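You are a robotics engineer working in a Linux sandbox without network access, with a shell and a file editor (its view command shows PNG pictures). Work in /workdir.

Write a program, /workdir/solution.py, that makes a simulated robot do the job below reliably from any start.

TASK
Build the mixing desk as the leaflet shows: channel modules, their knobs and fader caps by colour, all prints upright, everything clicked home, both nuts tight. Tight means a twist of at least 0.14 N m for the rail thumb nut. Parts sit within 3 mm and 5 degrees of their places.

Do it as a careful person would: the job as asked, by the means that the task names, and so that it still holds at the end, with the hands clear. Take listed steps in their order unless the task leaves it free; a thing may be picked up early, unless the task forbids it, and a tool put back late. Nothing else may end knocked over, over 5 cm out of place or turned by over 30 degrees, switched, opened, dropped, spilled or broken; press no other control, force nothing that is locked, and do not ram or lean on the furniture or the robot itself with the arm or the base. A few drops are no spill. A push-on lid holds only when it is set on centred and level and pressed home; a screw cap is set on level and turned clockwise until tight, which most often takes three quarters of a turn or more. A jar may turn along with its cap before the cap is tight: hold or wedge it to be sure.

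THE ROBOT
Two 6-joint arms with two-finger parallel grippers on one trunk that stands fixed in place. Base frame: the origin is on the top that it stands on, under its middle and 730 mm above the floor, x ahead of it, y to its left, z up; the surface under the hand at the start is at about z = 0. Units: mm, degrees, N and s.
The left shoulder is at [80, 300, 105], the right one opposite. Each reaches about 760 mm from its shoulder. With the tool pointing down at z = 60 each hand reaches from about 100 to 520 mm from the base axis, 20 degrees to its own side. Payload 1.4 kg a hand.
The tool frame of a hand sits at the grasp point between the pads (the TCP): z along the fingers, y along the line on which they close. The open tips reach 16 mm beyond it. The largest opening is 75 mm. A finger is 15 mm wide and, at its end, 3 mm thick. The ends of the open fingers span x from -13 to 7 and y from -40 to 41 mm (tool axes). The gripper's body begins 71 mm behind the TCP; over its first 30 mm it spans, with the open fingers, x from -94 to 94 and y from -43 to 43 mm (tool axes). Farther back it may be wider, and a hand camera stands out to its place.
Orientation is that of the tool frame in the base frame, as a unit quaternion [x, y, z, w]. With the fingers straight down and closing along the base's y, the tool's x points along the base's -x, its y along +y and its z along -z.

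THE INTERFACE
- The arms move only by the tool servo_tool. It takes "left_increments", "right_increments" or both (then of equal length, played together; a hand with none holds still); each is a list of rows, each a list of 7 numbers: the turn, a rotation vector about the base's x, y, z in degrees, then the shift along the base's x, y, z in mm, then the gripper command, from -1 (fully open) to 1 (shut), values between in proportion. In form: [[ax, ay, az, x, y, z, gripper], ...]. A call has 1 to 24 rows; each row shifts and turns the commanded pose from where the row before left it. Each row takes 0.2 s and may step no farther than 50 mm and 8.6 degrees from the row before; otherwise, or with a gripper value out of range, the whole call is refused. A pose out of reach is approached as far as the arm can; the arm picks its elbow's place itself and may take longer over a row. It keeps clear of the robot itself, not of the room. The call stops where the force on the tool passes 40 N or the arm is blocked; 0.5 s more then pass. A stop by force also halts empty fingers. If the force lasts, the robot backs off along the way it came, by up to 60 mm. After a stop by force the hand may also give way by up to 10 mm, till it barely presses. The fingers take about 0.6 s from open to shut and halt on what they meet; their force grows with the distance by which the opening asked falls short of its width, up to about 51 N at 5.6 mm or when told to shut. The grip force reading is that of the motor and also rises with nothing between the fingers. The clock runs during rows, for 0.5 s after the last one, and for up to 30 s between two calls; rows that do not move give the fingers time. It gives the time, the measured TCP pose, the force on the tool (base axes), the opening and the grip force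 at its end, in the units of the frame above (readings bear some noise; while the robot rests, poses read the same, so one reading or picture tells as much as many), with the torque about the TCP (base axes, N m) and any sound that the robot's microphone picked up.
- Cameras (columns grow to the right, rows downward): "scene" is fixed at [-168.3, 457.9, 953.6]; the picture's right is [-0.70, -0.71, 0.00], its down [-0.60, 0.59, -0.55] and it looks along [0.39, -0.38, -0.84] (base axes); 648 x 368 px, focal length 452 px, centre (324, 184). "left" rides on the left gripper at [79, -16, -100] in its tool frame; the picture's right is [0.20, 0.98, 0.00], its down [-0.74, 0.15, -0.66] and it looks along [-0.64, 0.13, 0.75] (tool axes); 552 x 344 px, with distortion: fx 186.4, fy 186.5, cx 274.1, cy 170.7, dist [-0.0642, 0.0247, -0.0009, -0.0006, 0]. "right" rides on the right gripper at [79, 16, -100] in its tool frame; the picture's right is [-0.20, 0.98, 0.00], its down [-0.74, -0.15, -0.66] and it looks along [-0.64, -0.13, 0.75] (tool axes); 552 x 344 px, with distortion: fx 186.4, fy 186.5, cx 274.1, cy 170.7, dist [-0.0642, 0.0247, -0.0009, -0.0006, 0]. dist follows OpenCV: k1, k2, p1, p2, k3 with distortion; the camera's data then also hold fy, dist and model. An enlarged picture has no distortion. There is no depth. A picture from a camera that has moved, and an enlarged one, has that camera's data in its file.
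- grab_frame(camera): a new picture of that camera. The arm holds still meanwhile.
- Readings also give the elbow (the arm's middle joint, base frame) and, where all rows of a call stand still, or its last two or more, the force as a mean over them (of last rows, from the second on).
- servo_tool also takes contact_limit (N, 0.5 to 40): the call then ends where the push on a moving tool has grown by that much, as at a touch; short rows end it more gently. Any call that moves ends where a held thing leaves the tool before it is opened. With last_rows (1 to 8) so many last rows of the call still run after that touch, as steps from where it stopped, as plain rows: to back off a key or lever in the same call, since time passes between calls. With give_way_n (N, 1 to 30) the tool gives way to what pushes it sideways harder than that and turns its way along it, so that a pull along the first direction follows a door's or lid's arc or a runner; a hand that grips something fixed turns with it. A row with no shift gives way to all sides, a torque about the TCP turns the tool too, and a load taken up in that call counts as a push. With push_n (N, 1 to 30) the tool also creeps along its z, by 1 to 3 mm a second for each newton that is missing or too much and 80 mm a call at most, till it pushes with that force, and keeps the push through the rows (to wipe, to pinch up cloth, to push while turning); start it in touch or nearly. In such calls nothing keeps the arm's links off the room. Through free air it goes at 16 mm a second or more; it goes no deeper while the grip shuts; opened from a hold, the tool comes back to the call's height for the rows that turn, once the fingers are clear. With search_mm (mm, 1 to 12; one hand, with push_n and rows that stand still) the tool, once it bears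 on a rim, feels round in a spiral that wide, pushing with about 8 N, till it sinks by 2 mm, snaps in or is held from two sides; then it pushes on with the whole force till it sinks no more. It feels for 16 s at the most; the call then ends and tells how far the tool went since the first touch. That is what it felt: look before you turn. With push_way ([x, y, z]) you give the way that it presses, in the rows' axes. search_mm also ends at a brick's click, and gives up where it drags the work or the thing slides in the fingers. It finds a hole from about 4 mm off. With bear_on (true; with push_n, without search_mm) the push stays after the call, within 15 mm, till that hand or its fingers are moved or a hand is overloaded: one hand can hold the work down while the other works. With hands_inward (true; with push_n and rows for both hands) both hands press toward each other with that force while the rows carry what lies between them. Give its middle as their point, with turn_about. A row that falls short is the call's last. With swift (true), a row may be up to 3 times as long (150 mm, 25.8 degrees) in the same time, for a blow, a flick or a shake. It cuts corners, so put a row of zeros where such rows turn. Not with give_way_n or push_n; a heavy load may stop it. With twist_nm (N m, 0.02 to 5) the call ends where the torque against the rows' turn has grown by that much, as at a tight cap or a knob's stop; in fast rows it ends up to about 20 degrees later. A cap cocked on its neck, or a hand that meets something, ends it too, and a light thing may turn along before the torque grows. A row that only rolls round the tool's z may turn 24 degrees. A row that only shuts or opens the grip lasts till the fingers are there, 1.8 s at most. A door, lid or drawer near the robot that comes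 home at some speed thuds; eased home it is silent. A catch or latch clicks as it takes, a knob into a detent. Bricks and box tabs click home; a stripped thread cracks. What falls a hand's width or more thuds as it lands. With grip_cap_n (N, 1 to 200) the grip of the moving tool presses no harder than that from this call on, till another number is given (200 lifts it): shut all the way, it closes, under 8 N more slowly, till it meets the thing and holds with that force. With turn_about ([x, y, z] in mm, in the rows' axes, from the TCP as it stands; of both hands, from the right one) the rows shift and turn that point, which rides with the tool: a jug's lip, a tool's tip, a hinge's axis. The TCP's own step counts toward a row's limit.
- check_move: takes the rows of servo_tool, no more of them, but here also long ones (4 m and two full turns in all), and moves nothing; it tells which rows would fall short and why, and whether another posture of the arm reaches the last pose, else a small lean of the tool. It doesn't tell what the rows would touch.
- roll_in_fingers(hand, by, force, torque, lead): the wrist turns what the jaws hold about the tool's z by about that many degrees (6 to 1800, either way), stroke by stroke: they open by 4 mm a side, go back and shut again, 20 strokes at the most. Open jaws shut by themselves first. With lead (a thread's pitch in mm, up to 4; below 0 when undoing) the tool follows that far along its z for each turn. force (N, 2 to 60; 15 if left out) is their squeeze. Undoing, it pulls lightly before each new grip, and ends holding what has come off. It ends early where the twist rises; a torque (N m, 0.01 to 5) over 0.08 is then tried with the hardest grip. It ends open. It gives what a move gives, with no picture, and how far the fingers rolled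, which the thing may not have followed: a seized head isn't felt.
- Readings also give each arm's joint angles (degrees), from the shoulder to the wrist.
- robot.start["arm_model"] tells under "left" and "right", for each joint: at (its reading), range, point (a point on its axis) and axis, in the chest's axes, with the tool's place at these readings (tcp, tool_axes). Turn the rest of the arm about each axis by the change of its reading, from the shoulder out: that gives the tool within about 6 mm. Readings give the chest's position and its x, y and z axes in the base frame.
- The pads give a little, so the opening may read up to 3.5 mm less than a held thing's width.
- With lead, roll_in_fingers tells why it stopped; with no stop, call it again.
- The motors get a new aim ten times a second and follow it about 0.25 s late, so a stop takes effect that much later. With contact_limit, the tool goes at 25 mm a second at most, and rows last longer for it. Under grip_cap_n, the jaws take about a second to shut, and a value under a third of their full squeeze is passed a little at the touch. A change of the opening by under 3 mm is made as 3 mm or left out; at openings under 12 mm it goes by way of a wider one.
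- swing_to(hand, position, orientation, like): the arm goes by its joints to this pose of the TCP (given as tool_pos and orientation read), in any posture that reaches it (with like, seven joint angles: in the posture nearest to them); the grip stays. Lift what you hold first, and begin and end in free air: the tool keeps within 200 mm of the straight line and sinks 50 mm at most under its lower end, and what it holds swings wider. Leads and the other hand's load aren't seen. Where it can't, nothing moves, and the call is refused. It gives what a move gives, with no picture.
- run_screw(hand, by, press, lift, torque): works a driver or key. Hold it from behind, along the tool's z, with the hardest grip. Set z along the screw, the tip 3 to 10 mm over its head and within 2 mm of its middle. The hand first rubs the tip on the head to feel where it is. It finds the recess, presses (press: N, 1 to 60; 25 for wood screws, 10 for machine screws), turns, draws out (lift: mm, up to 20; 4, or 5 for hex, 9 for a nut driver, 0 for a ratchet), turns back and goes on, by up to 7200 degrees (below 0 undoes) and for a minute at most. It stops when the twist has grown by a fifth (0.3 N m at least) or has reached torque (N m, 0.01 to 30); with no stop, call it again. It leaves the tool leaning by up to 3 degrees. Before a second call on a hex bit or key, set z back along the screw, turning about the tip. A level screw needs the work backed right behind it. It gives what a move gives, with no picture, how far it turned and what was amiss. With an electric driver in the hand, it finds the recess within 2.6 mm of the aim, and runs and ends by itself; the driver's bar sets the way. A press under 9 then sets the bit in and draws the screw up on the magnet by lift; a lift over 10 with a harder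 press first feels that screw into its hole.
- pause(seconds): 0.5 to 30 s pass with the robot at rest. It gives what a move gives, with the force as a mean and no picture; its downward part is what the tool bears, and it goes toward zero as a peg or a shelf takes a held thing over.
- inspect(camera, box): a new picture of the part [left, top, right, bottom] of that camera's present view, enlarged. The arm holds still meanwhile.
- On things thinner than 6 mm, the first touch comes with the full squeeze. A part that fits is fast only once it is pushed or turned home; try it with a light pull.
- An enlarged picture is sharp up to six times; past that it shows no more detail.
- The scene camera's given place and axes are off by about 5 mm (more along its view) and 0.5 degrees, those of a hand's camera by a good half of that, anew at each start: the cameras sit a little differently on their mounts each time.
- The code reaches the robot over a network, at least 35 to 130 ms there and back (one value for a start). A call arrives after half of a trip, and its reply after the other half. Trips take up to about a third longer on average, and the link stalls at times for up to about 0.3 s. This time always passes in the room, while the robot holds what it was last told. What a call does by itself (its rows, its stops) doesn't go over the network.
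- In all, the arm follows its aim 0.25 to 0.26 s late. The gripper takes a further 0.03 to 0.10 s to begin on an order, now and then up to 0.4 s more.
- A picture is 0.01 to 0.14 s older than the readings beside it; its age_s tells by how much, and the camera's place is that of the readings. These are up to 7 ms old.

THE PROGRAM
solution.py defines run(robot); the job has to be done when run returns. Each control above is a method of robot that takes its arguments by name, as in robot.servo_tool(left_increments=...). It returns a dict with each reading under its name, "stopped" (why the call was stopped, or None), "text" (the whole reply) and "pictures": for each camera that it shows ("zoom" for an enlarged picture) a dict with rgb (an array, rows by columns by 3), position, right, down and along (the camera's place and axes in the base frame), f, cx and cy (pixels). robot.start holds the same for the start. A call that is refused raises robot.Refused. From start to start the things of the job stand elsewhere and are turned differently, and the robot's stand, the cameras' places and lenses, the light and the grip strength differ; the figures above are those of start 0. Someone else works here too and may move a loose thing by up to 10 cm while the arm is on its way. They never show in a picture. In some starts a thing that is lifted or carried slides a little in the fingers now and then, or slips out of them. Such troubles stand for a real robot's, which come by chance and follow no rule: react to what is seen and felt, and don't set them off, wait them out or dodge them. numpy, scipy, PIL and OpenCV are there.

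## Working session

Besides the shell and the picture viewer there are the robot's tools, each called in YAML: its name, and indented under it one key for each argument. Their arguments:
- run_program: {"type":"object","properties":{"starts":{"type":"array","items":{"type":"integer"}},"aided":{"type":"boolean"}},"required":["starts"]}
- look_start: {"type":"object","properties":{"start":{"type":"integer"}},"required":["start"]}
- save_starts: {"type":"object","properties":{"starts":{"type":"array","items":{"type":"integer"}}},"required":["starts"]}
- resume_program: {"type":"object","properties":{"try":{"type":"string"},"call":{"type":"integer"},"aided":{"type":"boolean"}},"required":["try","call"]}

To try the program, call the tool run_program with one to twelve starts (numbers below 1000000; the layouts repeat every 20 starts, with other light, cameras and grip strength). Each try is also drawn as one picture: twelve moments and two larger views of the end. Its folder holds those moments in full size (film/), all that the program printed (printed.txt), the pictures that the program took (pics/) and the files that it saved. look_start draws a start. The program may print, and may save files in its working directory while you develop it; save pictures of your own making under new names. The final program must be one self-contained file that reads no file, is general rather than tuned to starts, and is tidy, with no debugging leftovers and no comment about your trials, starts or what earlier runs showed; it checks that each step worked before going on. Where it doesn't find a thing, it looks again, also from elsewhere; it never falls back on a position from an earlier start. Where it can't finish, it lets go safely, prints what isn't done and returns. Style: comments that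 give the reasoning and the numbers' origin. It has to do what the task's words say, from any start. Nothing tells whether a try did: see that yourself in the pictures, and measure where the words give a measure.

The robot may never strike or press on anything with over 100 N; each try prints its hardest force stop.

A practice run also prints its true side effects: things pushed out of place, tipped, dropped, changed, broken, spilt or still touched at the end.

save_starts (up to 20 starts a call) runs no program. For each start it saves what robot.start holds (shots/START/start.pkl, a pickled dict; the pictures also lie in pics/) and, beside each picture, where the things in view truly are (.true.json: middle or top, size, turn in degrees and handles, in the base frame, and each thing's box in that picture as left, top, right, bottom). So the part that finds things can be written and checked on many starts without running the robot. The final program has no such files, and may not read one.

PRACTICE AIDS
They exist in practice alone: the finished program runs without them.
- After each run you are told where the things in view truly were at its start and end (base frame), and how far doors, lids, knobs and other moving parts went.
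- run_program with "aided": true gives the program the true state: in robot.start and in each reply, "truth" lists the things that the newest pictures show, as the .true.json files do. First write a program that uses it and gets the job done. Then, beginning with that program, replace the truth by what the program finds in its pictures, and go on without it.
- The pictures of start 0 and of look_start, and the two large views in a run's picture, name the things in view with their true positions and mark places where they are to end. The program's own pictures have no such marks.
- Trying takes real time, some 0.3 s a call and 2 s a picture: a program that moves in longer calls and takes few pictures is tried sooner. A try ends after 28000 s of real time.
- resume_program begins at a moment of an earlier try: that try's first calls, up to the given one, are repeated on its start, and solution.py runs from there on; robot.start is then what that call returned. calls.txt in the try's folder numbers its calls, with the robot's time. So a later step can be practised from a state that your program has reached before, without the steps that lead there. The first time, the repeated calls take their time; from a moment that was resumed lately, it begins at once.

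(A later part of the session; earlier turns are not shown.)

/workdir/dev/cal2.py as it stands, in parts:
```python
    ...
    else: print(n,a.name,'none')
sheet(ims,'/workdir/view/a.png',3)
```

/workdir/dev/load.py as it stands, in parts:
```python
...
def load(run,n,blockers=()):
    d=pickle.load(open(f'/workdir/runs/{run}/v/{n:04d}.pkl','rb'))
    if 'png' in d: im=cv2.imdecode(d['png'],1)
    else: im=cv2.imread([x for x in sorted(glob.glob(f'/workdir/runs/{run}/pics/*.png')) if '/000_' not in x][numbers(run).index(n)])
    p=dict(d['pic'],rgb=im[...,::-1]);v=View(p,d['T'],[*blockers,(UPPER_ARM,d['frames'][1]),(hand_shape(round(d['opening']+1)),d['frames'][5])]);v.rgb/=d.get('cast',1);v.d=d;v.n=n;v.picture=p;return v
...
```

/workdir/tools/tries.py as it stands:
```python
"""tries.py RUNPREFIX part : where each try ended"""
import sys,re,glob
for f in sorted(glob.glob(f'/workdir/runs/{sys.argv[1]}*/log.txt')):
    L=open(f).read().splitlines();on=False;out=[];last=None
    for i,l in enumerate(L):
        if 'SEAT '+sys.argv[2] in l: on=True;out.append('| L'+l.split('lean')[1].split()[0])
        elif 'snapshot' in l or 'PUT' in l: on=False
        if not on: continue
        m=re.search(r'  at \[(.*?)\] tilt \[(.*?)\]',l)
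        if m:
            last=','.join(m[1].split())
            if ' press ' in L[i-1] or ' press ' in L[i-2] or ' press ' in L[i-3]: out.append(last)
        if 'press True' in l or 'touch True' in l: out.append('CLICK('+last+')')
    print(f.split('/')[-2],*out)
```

View /workdir/runs/031_start140/film.png

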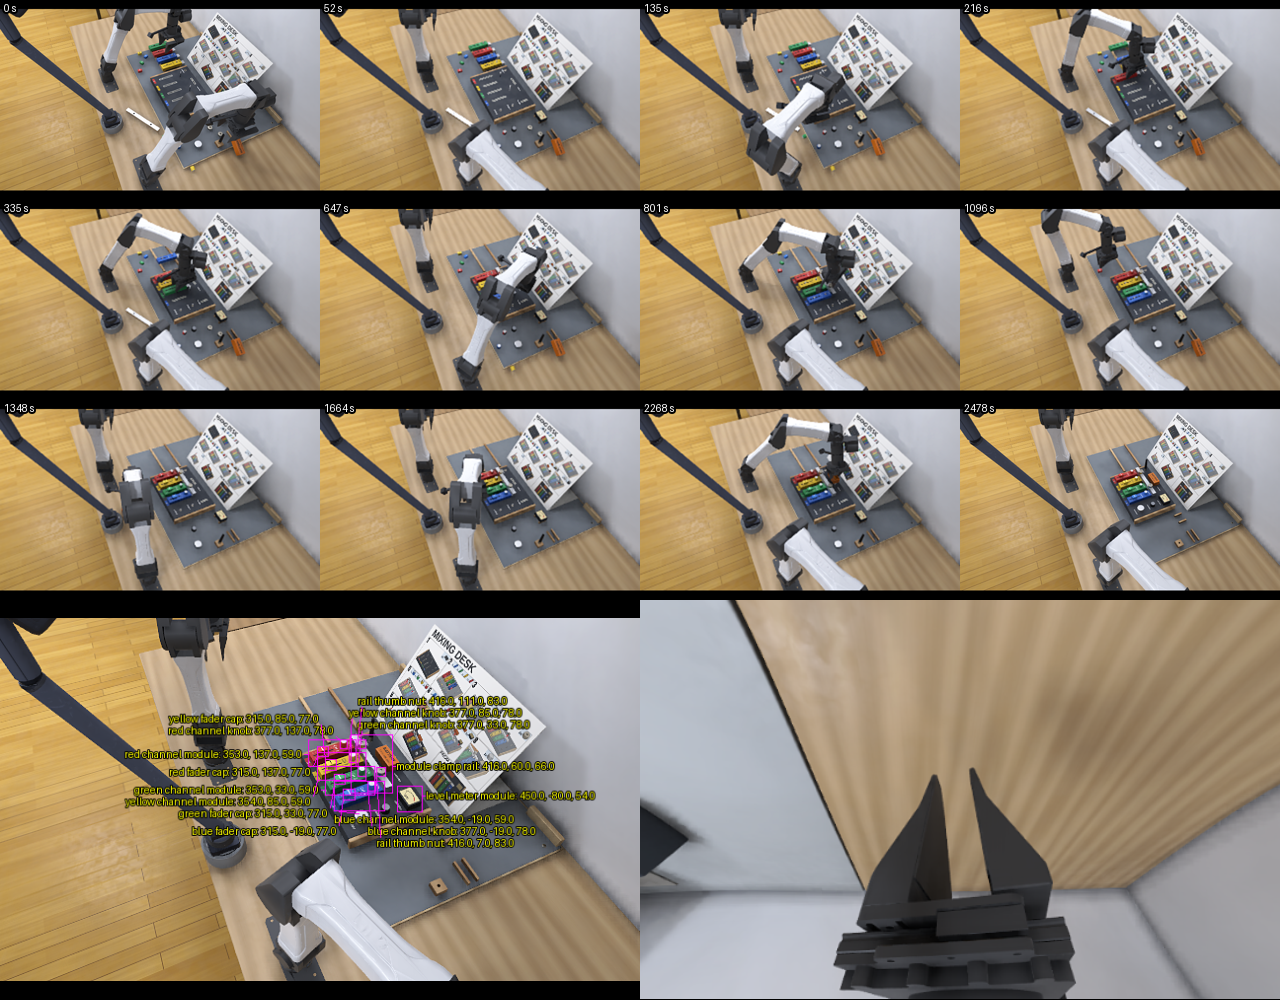

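```bash
cd /workdir && cat > tools/ends.py <<'E'
"""ends.py RUNPREFIX: the desk in the last film frame of each try, enlarged"""
import sys,glob,cv2,numpy as np
ims=[]
for d in sorted(glob.glob(f'/workdir/runs/{sys.argv[1]}_*')):
    im=cv2.imread(sorted(glob.glob(d+'/film/*.png'))[-1]);hsv=cv2.cvtColor(im,cv2.COLOR_BGR2HSV)
    g=(hsv[...,0]>50)&(hsv[...,0]<85)&(hsv[...,1]>130)&(hsv[...,2]>50)
    n,l,st,c=cv2.connectedComponentsWithStats(g.astype(np.uint8));k=1+st[1:,4].argmax();x,y=c[k].astype(int)
    t=cv2.resize(im[max(y-80,0):y+70,x-60:x+100],(480,450),interpolation=cv2.INTER_CUBIC)
    cv2.putText(t,d.split('start')[1],(5,25),0,0.8,(0,0,255),2);ims.append(t)
while len(ims)%4: ims.append(ims[0]*0)
cv2.imwrite('/workdir/view/a.png',np.vstack([np.hstack(ims[i:i+4]) for i in range(0,len(ims),4)]))
E
python tools/ends.py 031
```

```text
Traceback (most recent call last):
  File "/workdir/tools/ends.py", line 8, in <module>
    t=cv2.resize(im[max(y-80,0):y+70,x-60:x+100],(480,450),interpolation=cv2.INTER_CUBIC)
cv2.error: OpenCV(4.12.0) /io/opencv/modules/imgproc/src/resize.cpp:4208: error: (-215:Assertion failed) !ssize.empty() in function 'resize'
```

View /workdir/view/a.png

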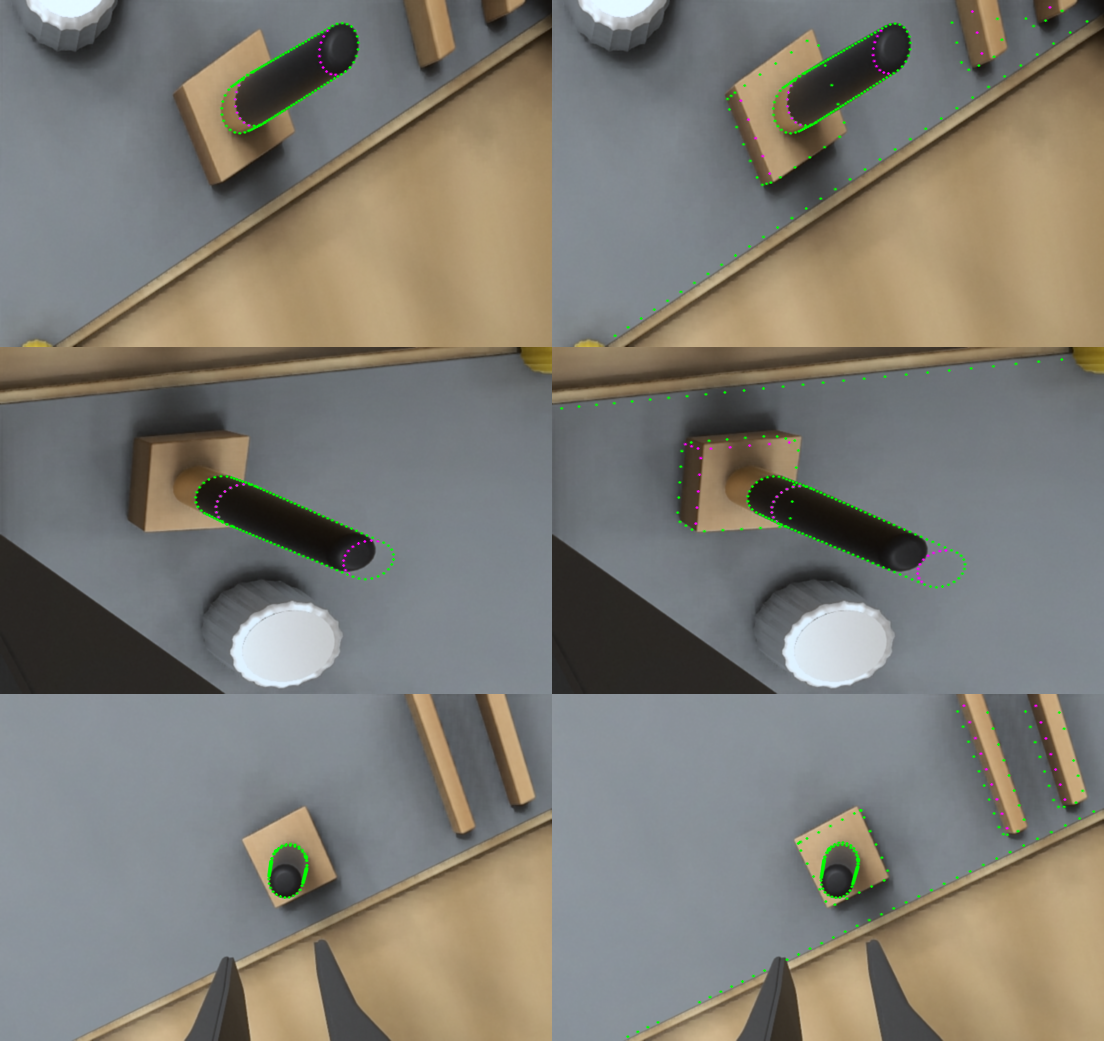

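```bash
cd /workdir && sed -i 's/(hsv\[...,1\]>130)&(hsv\[...,2\]>50)/(hsv[...,1]>110)\&(hsv[...,2]>50);g[:30]=0;g[:,:60]=0/' tools/ends.py && python tools/ends.py 031 && echo ok
```

```text
ok
```

View /workdir/view/a.png

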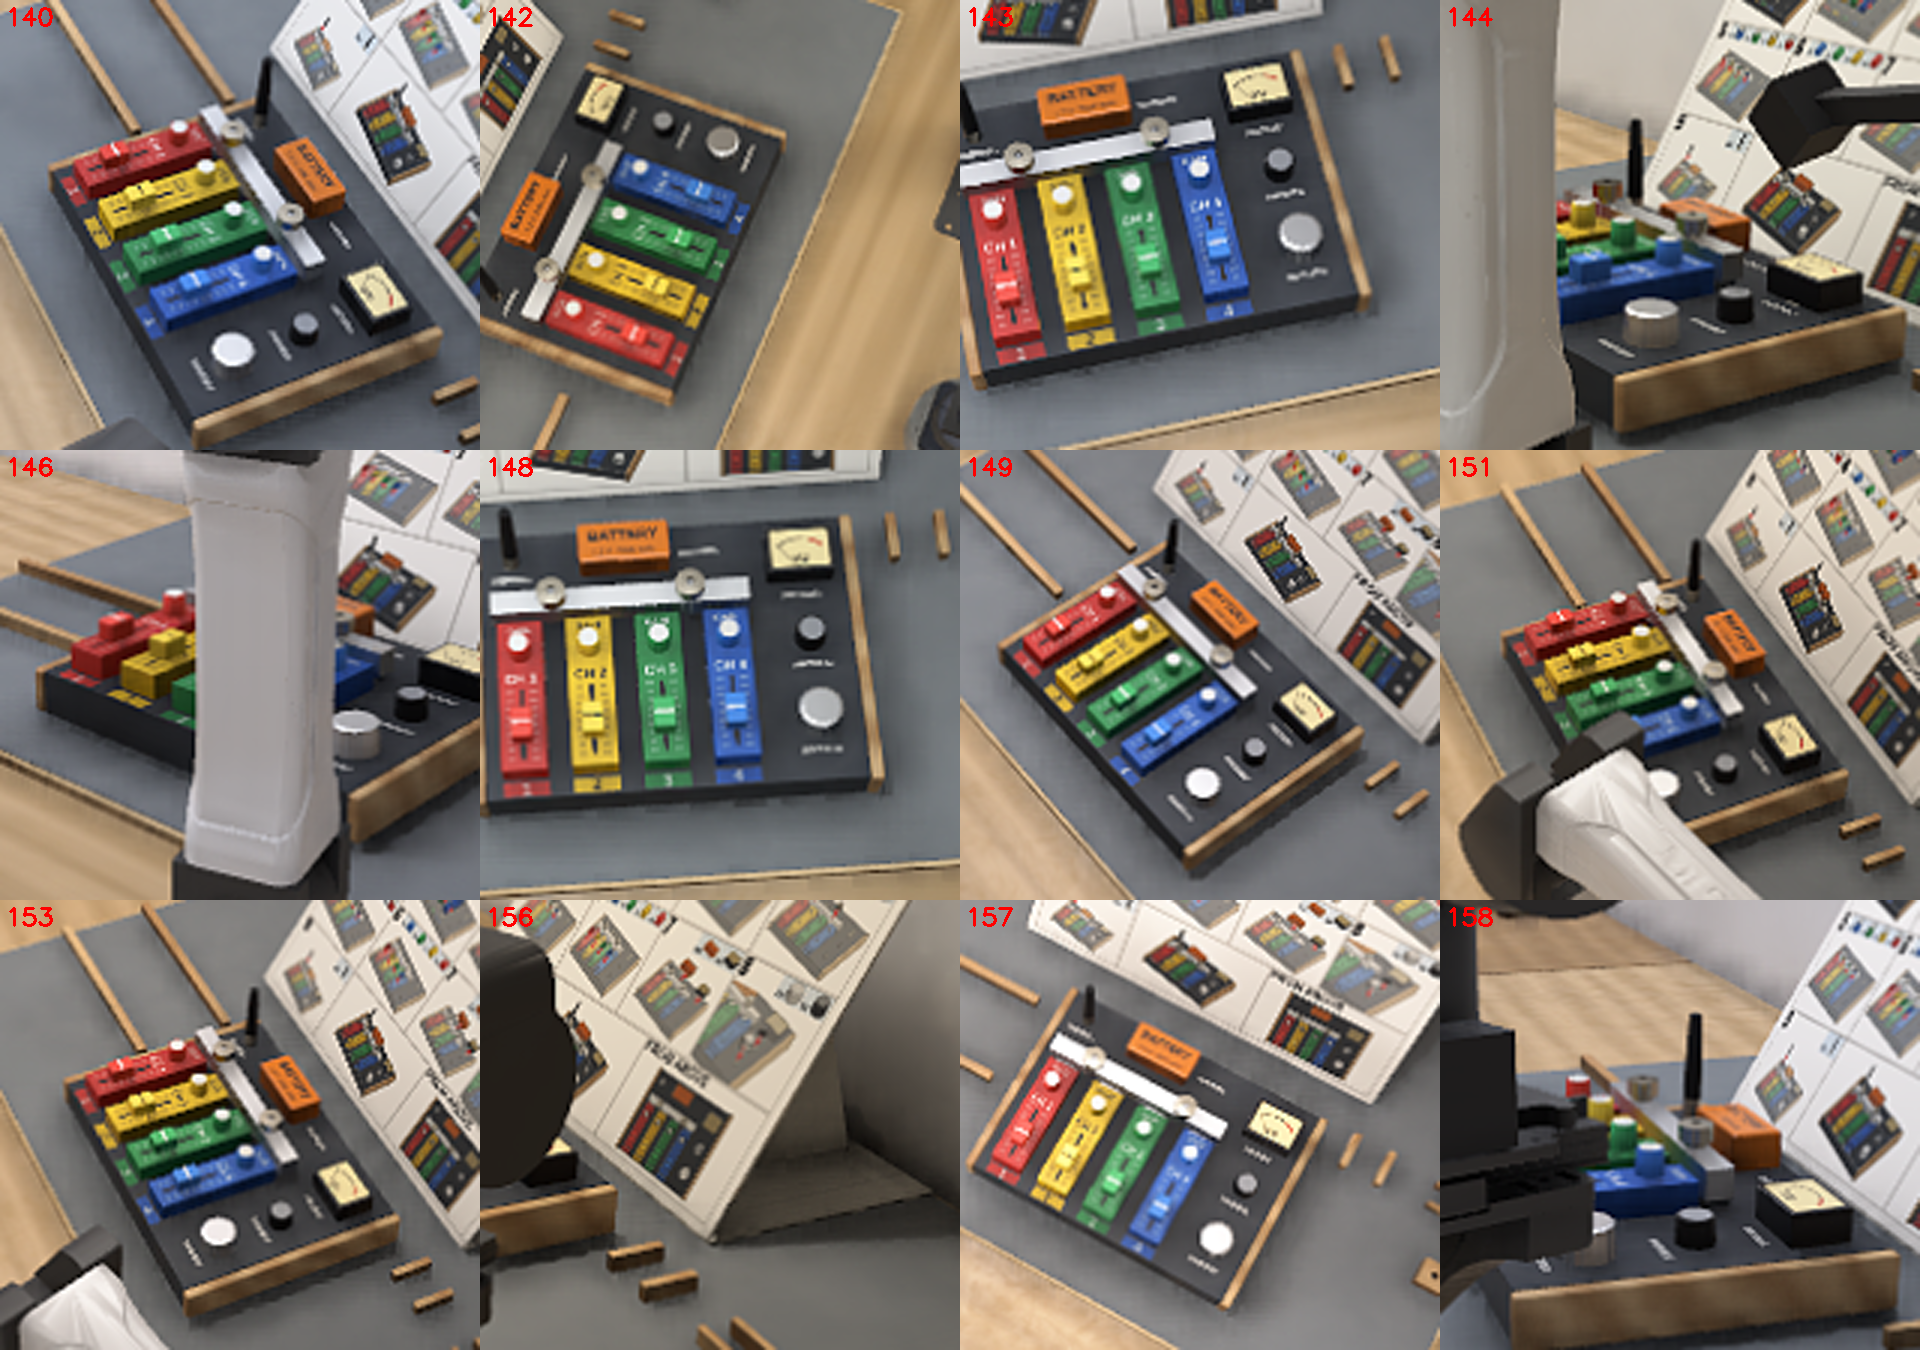

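```bash
cd /workdir && python - <<'E'
import glob,cv2,numpy as np
rows=[]
for s in (144,146,156,158):
    fs=[f for f in sorted(glob.glob(f'runs/031_start{s}/pics/*.png'),key=lambda f:int(f.split('/')[-1].split('_')[0]))]
    ims=[]
    for f in (fs[-9],fs[-3],fs[-1]):
        im=cv2.resize(cv2.imread(f),(552,344));cv2.putText(im,f'{s} '+f.split('/')[-1],(5,20),0,0.6,(0,0,255),2);ims.append(im)
    rows.append(np.hstack(ims))
cv2.imwrite('view/a.png',np.vstack(rows))
E
tail -5 runs/031_start156/calls.txt | cut -c1-250; for d in runs/031_*; do echo $d $(grep -c -i "click\|snap" $d/calls.txt) $(grep -c -i "thud" $d/calls.txt); done
```

```text
1049 1506.6 s servo_tool
1050 1507.8 s servo_tool
1051 1509.5 s servo_tool
1052 1515.0 s servo_tool
1053 1516.0 s servo_tool
runs/031_start140 0 0
runs/031_start142 0 0
runs/031_start143 0 0
runs/031_start144 0 0
runs/031_start146 0 0
runs/031_start148 0 0
runs/031_start149 0 0
runs/031_start151 0 0
runs/031_start153 0 0
runs/031_start156 0 0
runs/031_start157 0 0
runs/031_start158 0 0
```

View /workdir/view/a.png

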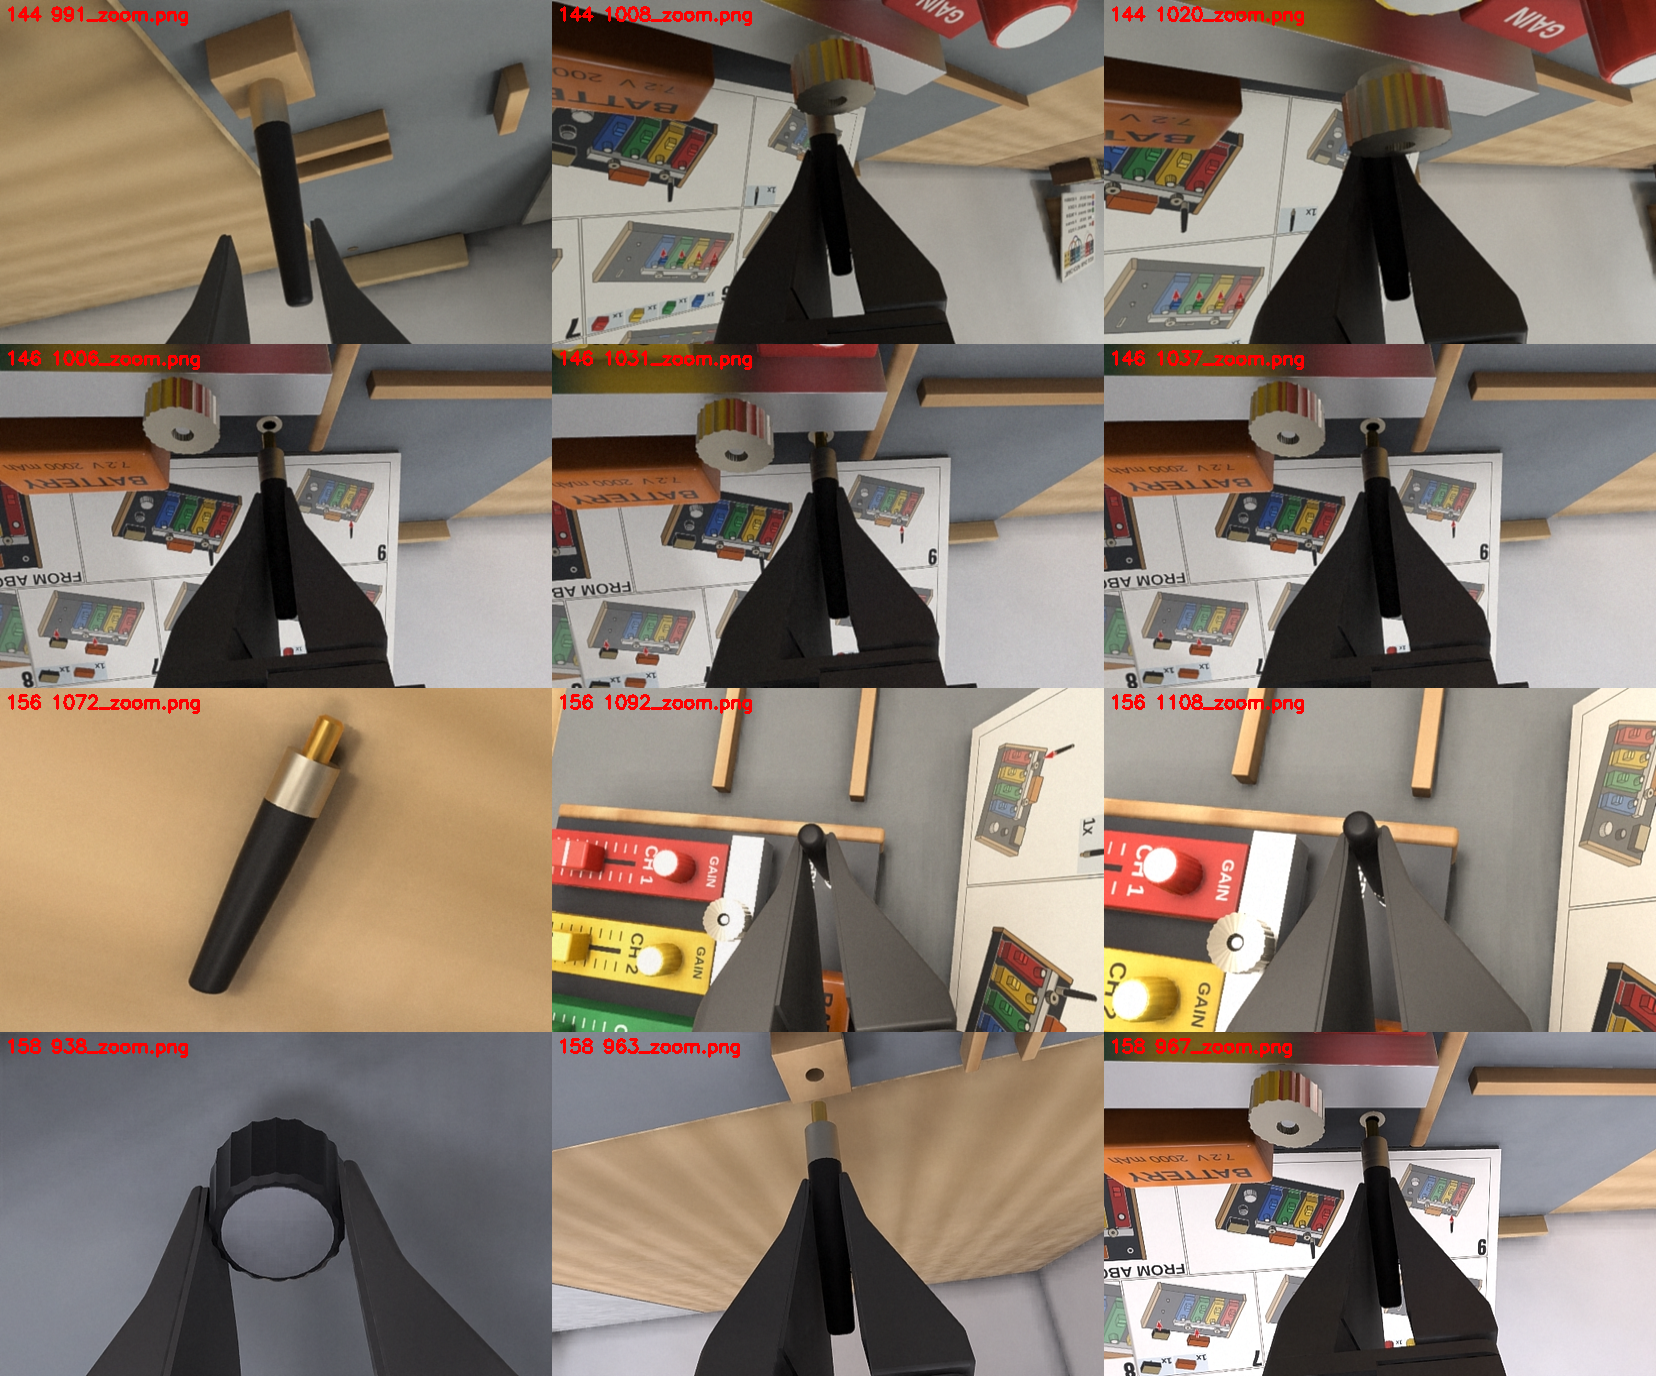

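```bash
cd /workdir && cat > tools/pp.py <<'E'
"""pp.py RUN from to [step]: the program's pictures by number"""
import glob,cv2,numpy as np,sys
run,a,b=sys.argv[1],int(sys.argv[2]),int(sys.argv[3]);st=int(sys.argv[4]) if len(sys.argv)>4 else 1
num=lambda f:int(f.split('/')[-1].split('_')[0])
fs=[f for f in sorted(glob.glob(f'/workdir/runs/{run}/pics/*.png'),key=num) if a<=num(f)<=b][::st]
W=4 if len(fs)<=16 else 5;w=1840//W;h=w*344//552;ims=[]
for f in fs:
    im=cv2.resize(cv2.imread(f),(w,h),interpolation=cv2.INTER_AREA);cv2.putText(im,str(num(f)),(5,20),0,0.6,(0,0,255),2);ims.append(im)
while len(ims)%W: ims.append(ims[0]*0)
cv2.imwrite('/workdir/view/a.png',np.vstack([np.hstack(ims[i:i+W]) for i in range(0,len(ims),W)]));print(len(fs))
E
python tools/pp.py 031_start156 930 1075 3; ls runs/031_start156/pics | tail -3; cat runs/031_start156/pics/1108_zoom.json
```

```text
12
991_zoom.png
997_zoom.json
997_zoom.png
{"position": [487.3, 11.4, 242.4], "right": [0.9805, 0.1064, -0.1656], "down": [0.0794, -0.9836, -0.1615], "along": [-0.1801, 0.1452, -0.9728], "f": 462.1, "cx": 261.5, "cy": 210.9, "age_s": 0.097}
```

View /workdir/view/a.png

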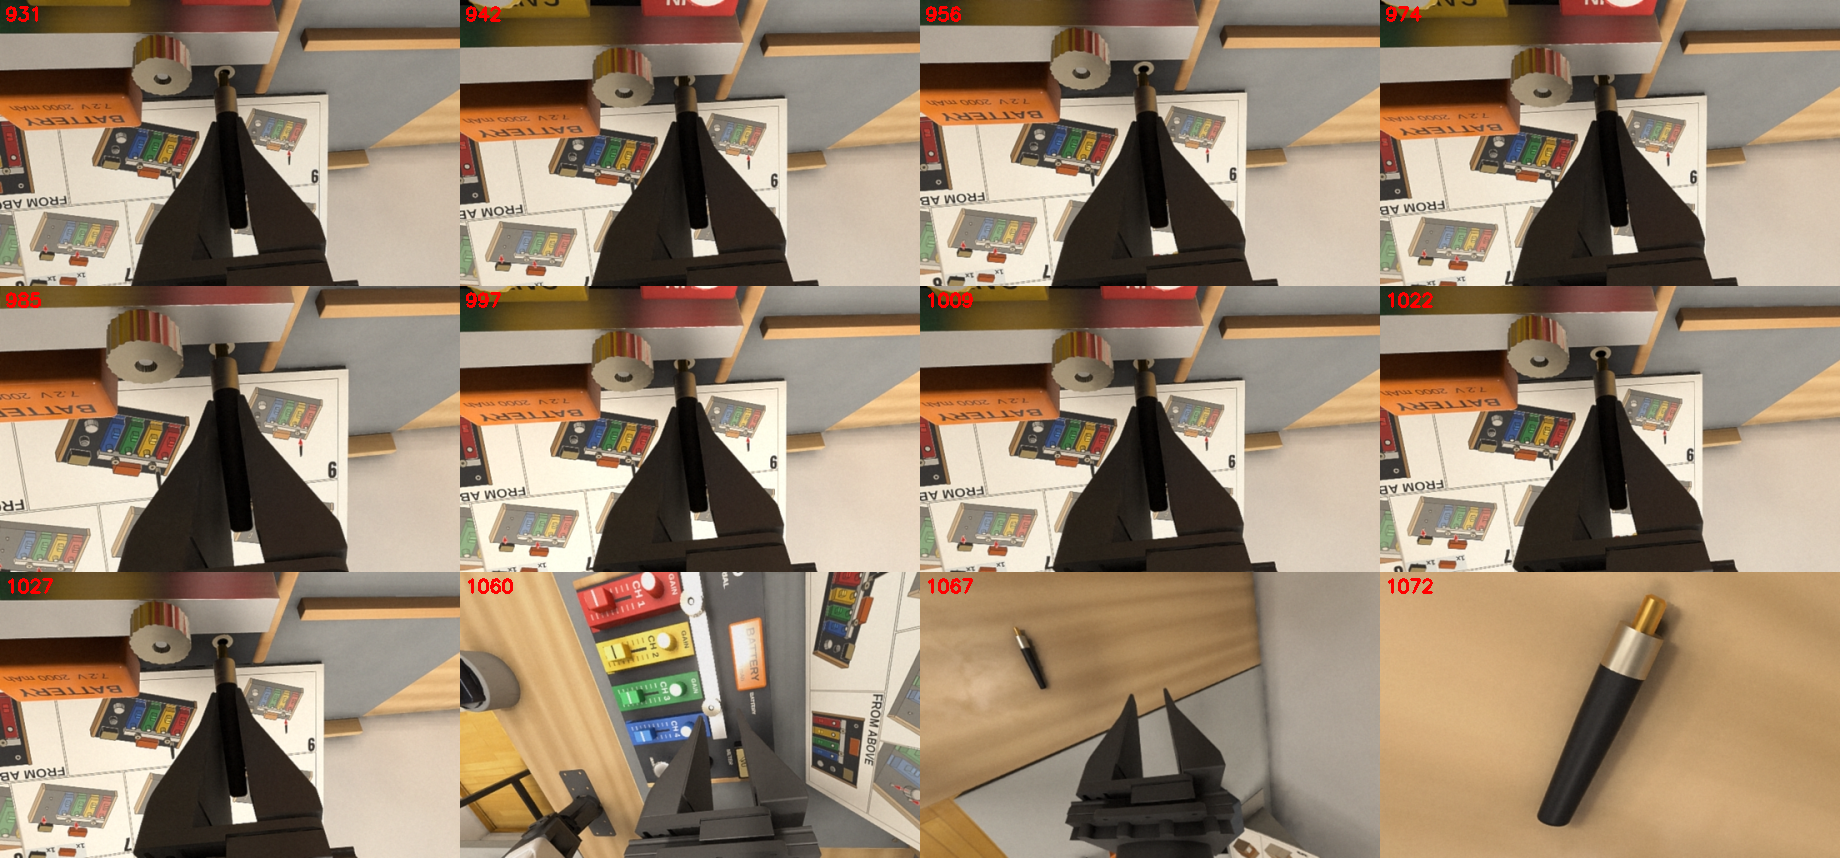

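View /workdir/runs/031_start156/film.png

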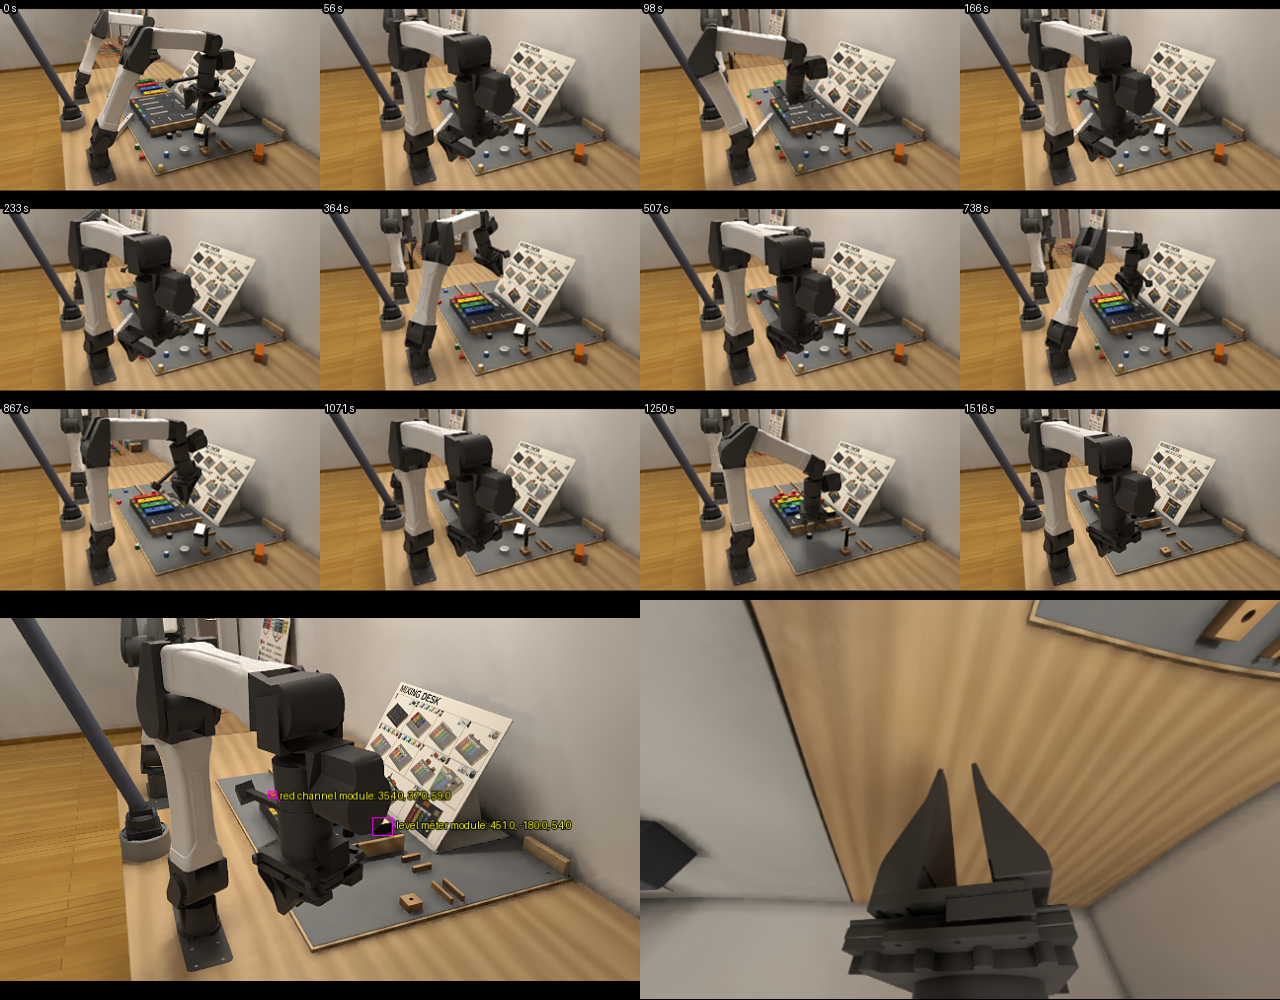

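```bash
cd /workdir && cat > /tmp/z.py <<'E'
import glob,cv2,numpy as np,sys,json
run,a,b=sys.argv[1],int(sys.argv[2]),int(sys.argv[3])
num=lambda f:int(f.split('/')[-1].split('_')[0])
fs=[f for f in sorted(glob.glob(f'/workdir/runs/{run}/pics/*.png'),key=num) if a<=num(f)<=b];ims=[]
cx,cy=int(sys.argv[4]),int(sys.argv[5])
for f in fs:
    im=cv2.imread(f)[cy-30:cy+40,cx-35:cx+35];im=cv2.resize(im,(230,230),interpolation=cv2.INTER_CUBIC);cv2.putText(im,str(num(f)),(5,20),0,0.6,(0,0,255),2);ims.append(im)
W=8
while len(ims)%W: ims.append(ims[0]*0)
cv2.imwrite('/workdir/view/a.png',np.vstack([np.hstack(ims[i:i+W]) for i in range(0,len(ims),W)]));print(len(fs))
E
python /tmp/z.py 031_start156 925 1040 270 92; python tools/tries.py 030 aerial
```

```text
29
030_start120 | L40 | L40 | L49 CLICK(-0.4,-4.7,-3.5)
030_start121 | L32 2.,-0.6,10.4 0.5,0.7,10.3 -0.6,0.4,10.6 -1.4,-1.6,10.9 -0.5,0.8,11.2 -1.1,-0.5,11.5 0.8,-1.1,11.5 | L50 CLICK(-0.2,-1.8,-1.3)
030_start122 | L32 0.1,0.,9.4 0.2,0.,12.2 0.2,-0.1,12. -0.2,-0.2,12.5 -0.2,0.3,12.7 -0.2,0.1,12.7 0.6,0.3,11.5 -0.6,-0.3,12.8 | L50 0.7,4.6,6.7 | L49 CLICK(-0.5,0.3,16.5)
030_start125 | L41 0.2,-0.6,11.2 1.6,1.5,2.9 CLICK(1.6,1.5,2.9)
030_start127 | L52 0.9,-0.7,2.9 CLICK(0.9,-0.7,2.9)
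030_start130 | L22 1.5,0.1,3.2 CLICK(1.5,0.1,3.2)
030_start132 | L46 1.4,-1.4,3.7 CLICK(1.4,-1.4,3.7)
030_start134 | L10 -0.5,0.3,4.8 CLICK(-0.5,0.3,4.8)
030_start135 | L32 -0.5,0.5,2.8 CLICK(-0.5,0.5,2.8)
030_start136 | L28
030_start137 | L39 1.2,1.,3. CLICK(1.2,1.,3.)
030_start139 | L19 1.3,0.6,5.2 CLICK(1.3,0.6,5.2)
```

View /workdir/view/a.png

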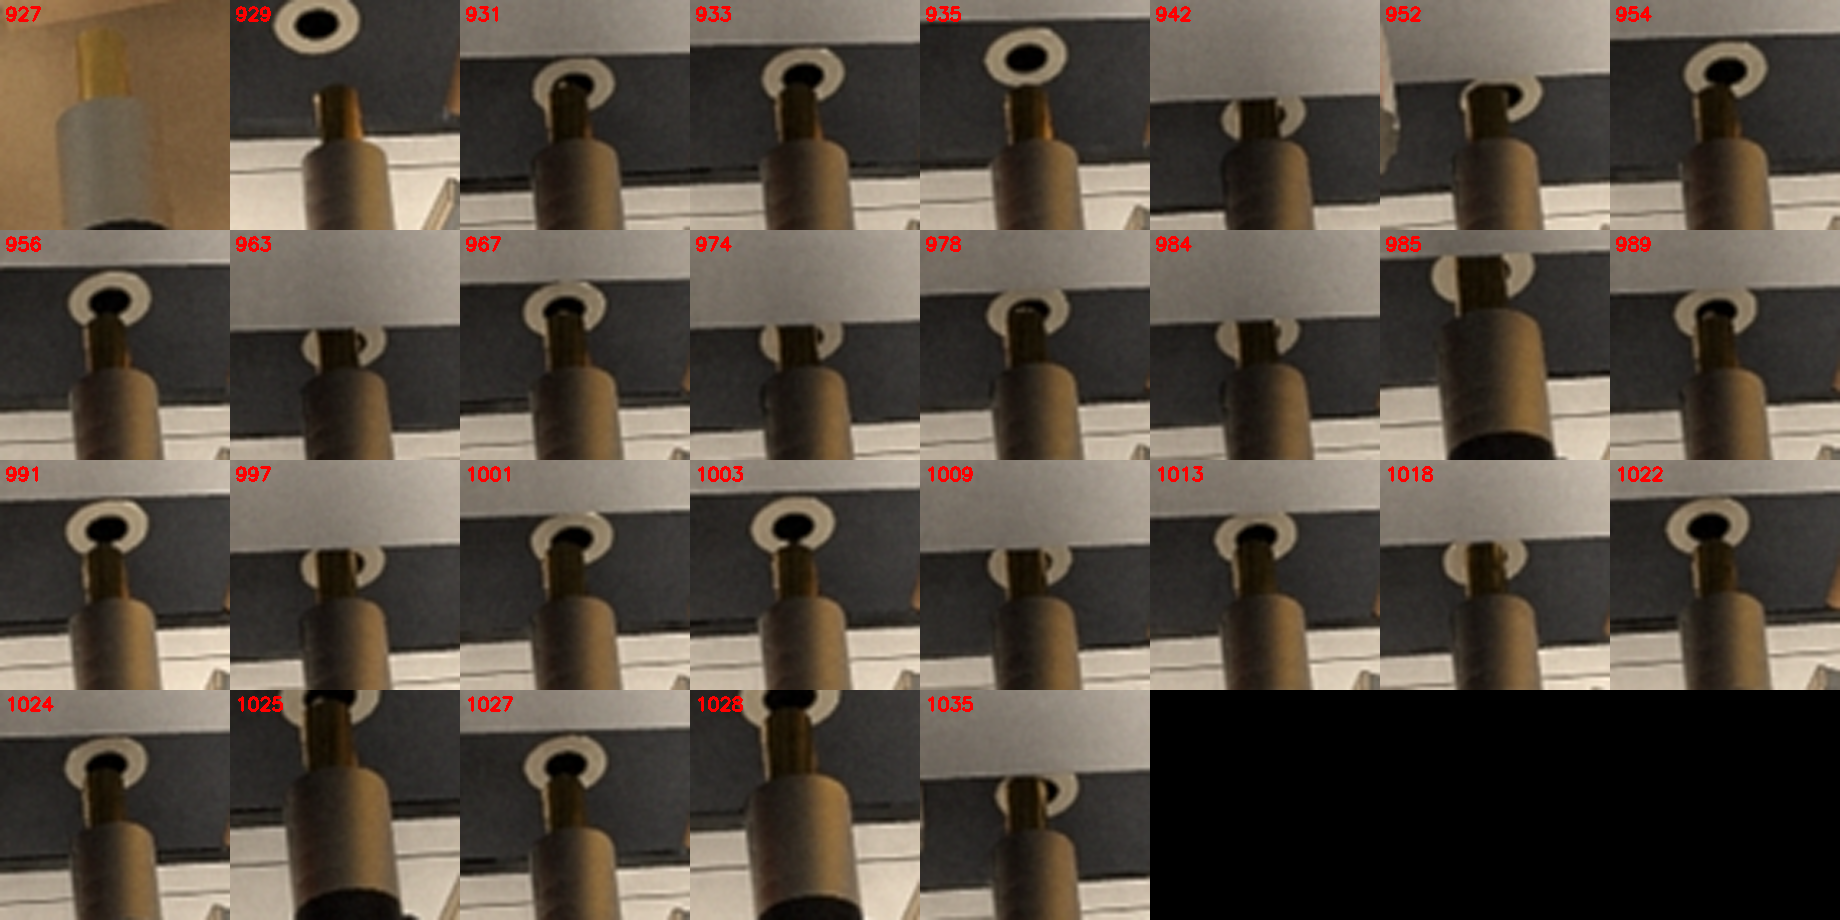

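```bash
cd /workdir && ls runs/031_start140/pics/*.png | wc -l; python tools/pp.py 031_start140 930 1700 10
```

```text
431
19
```

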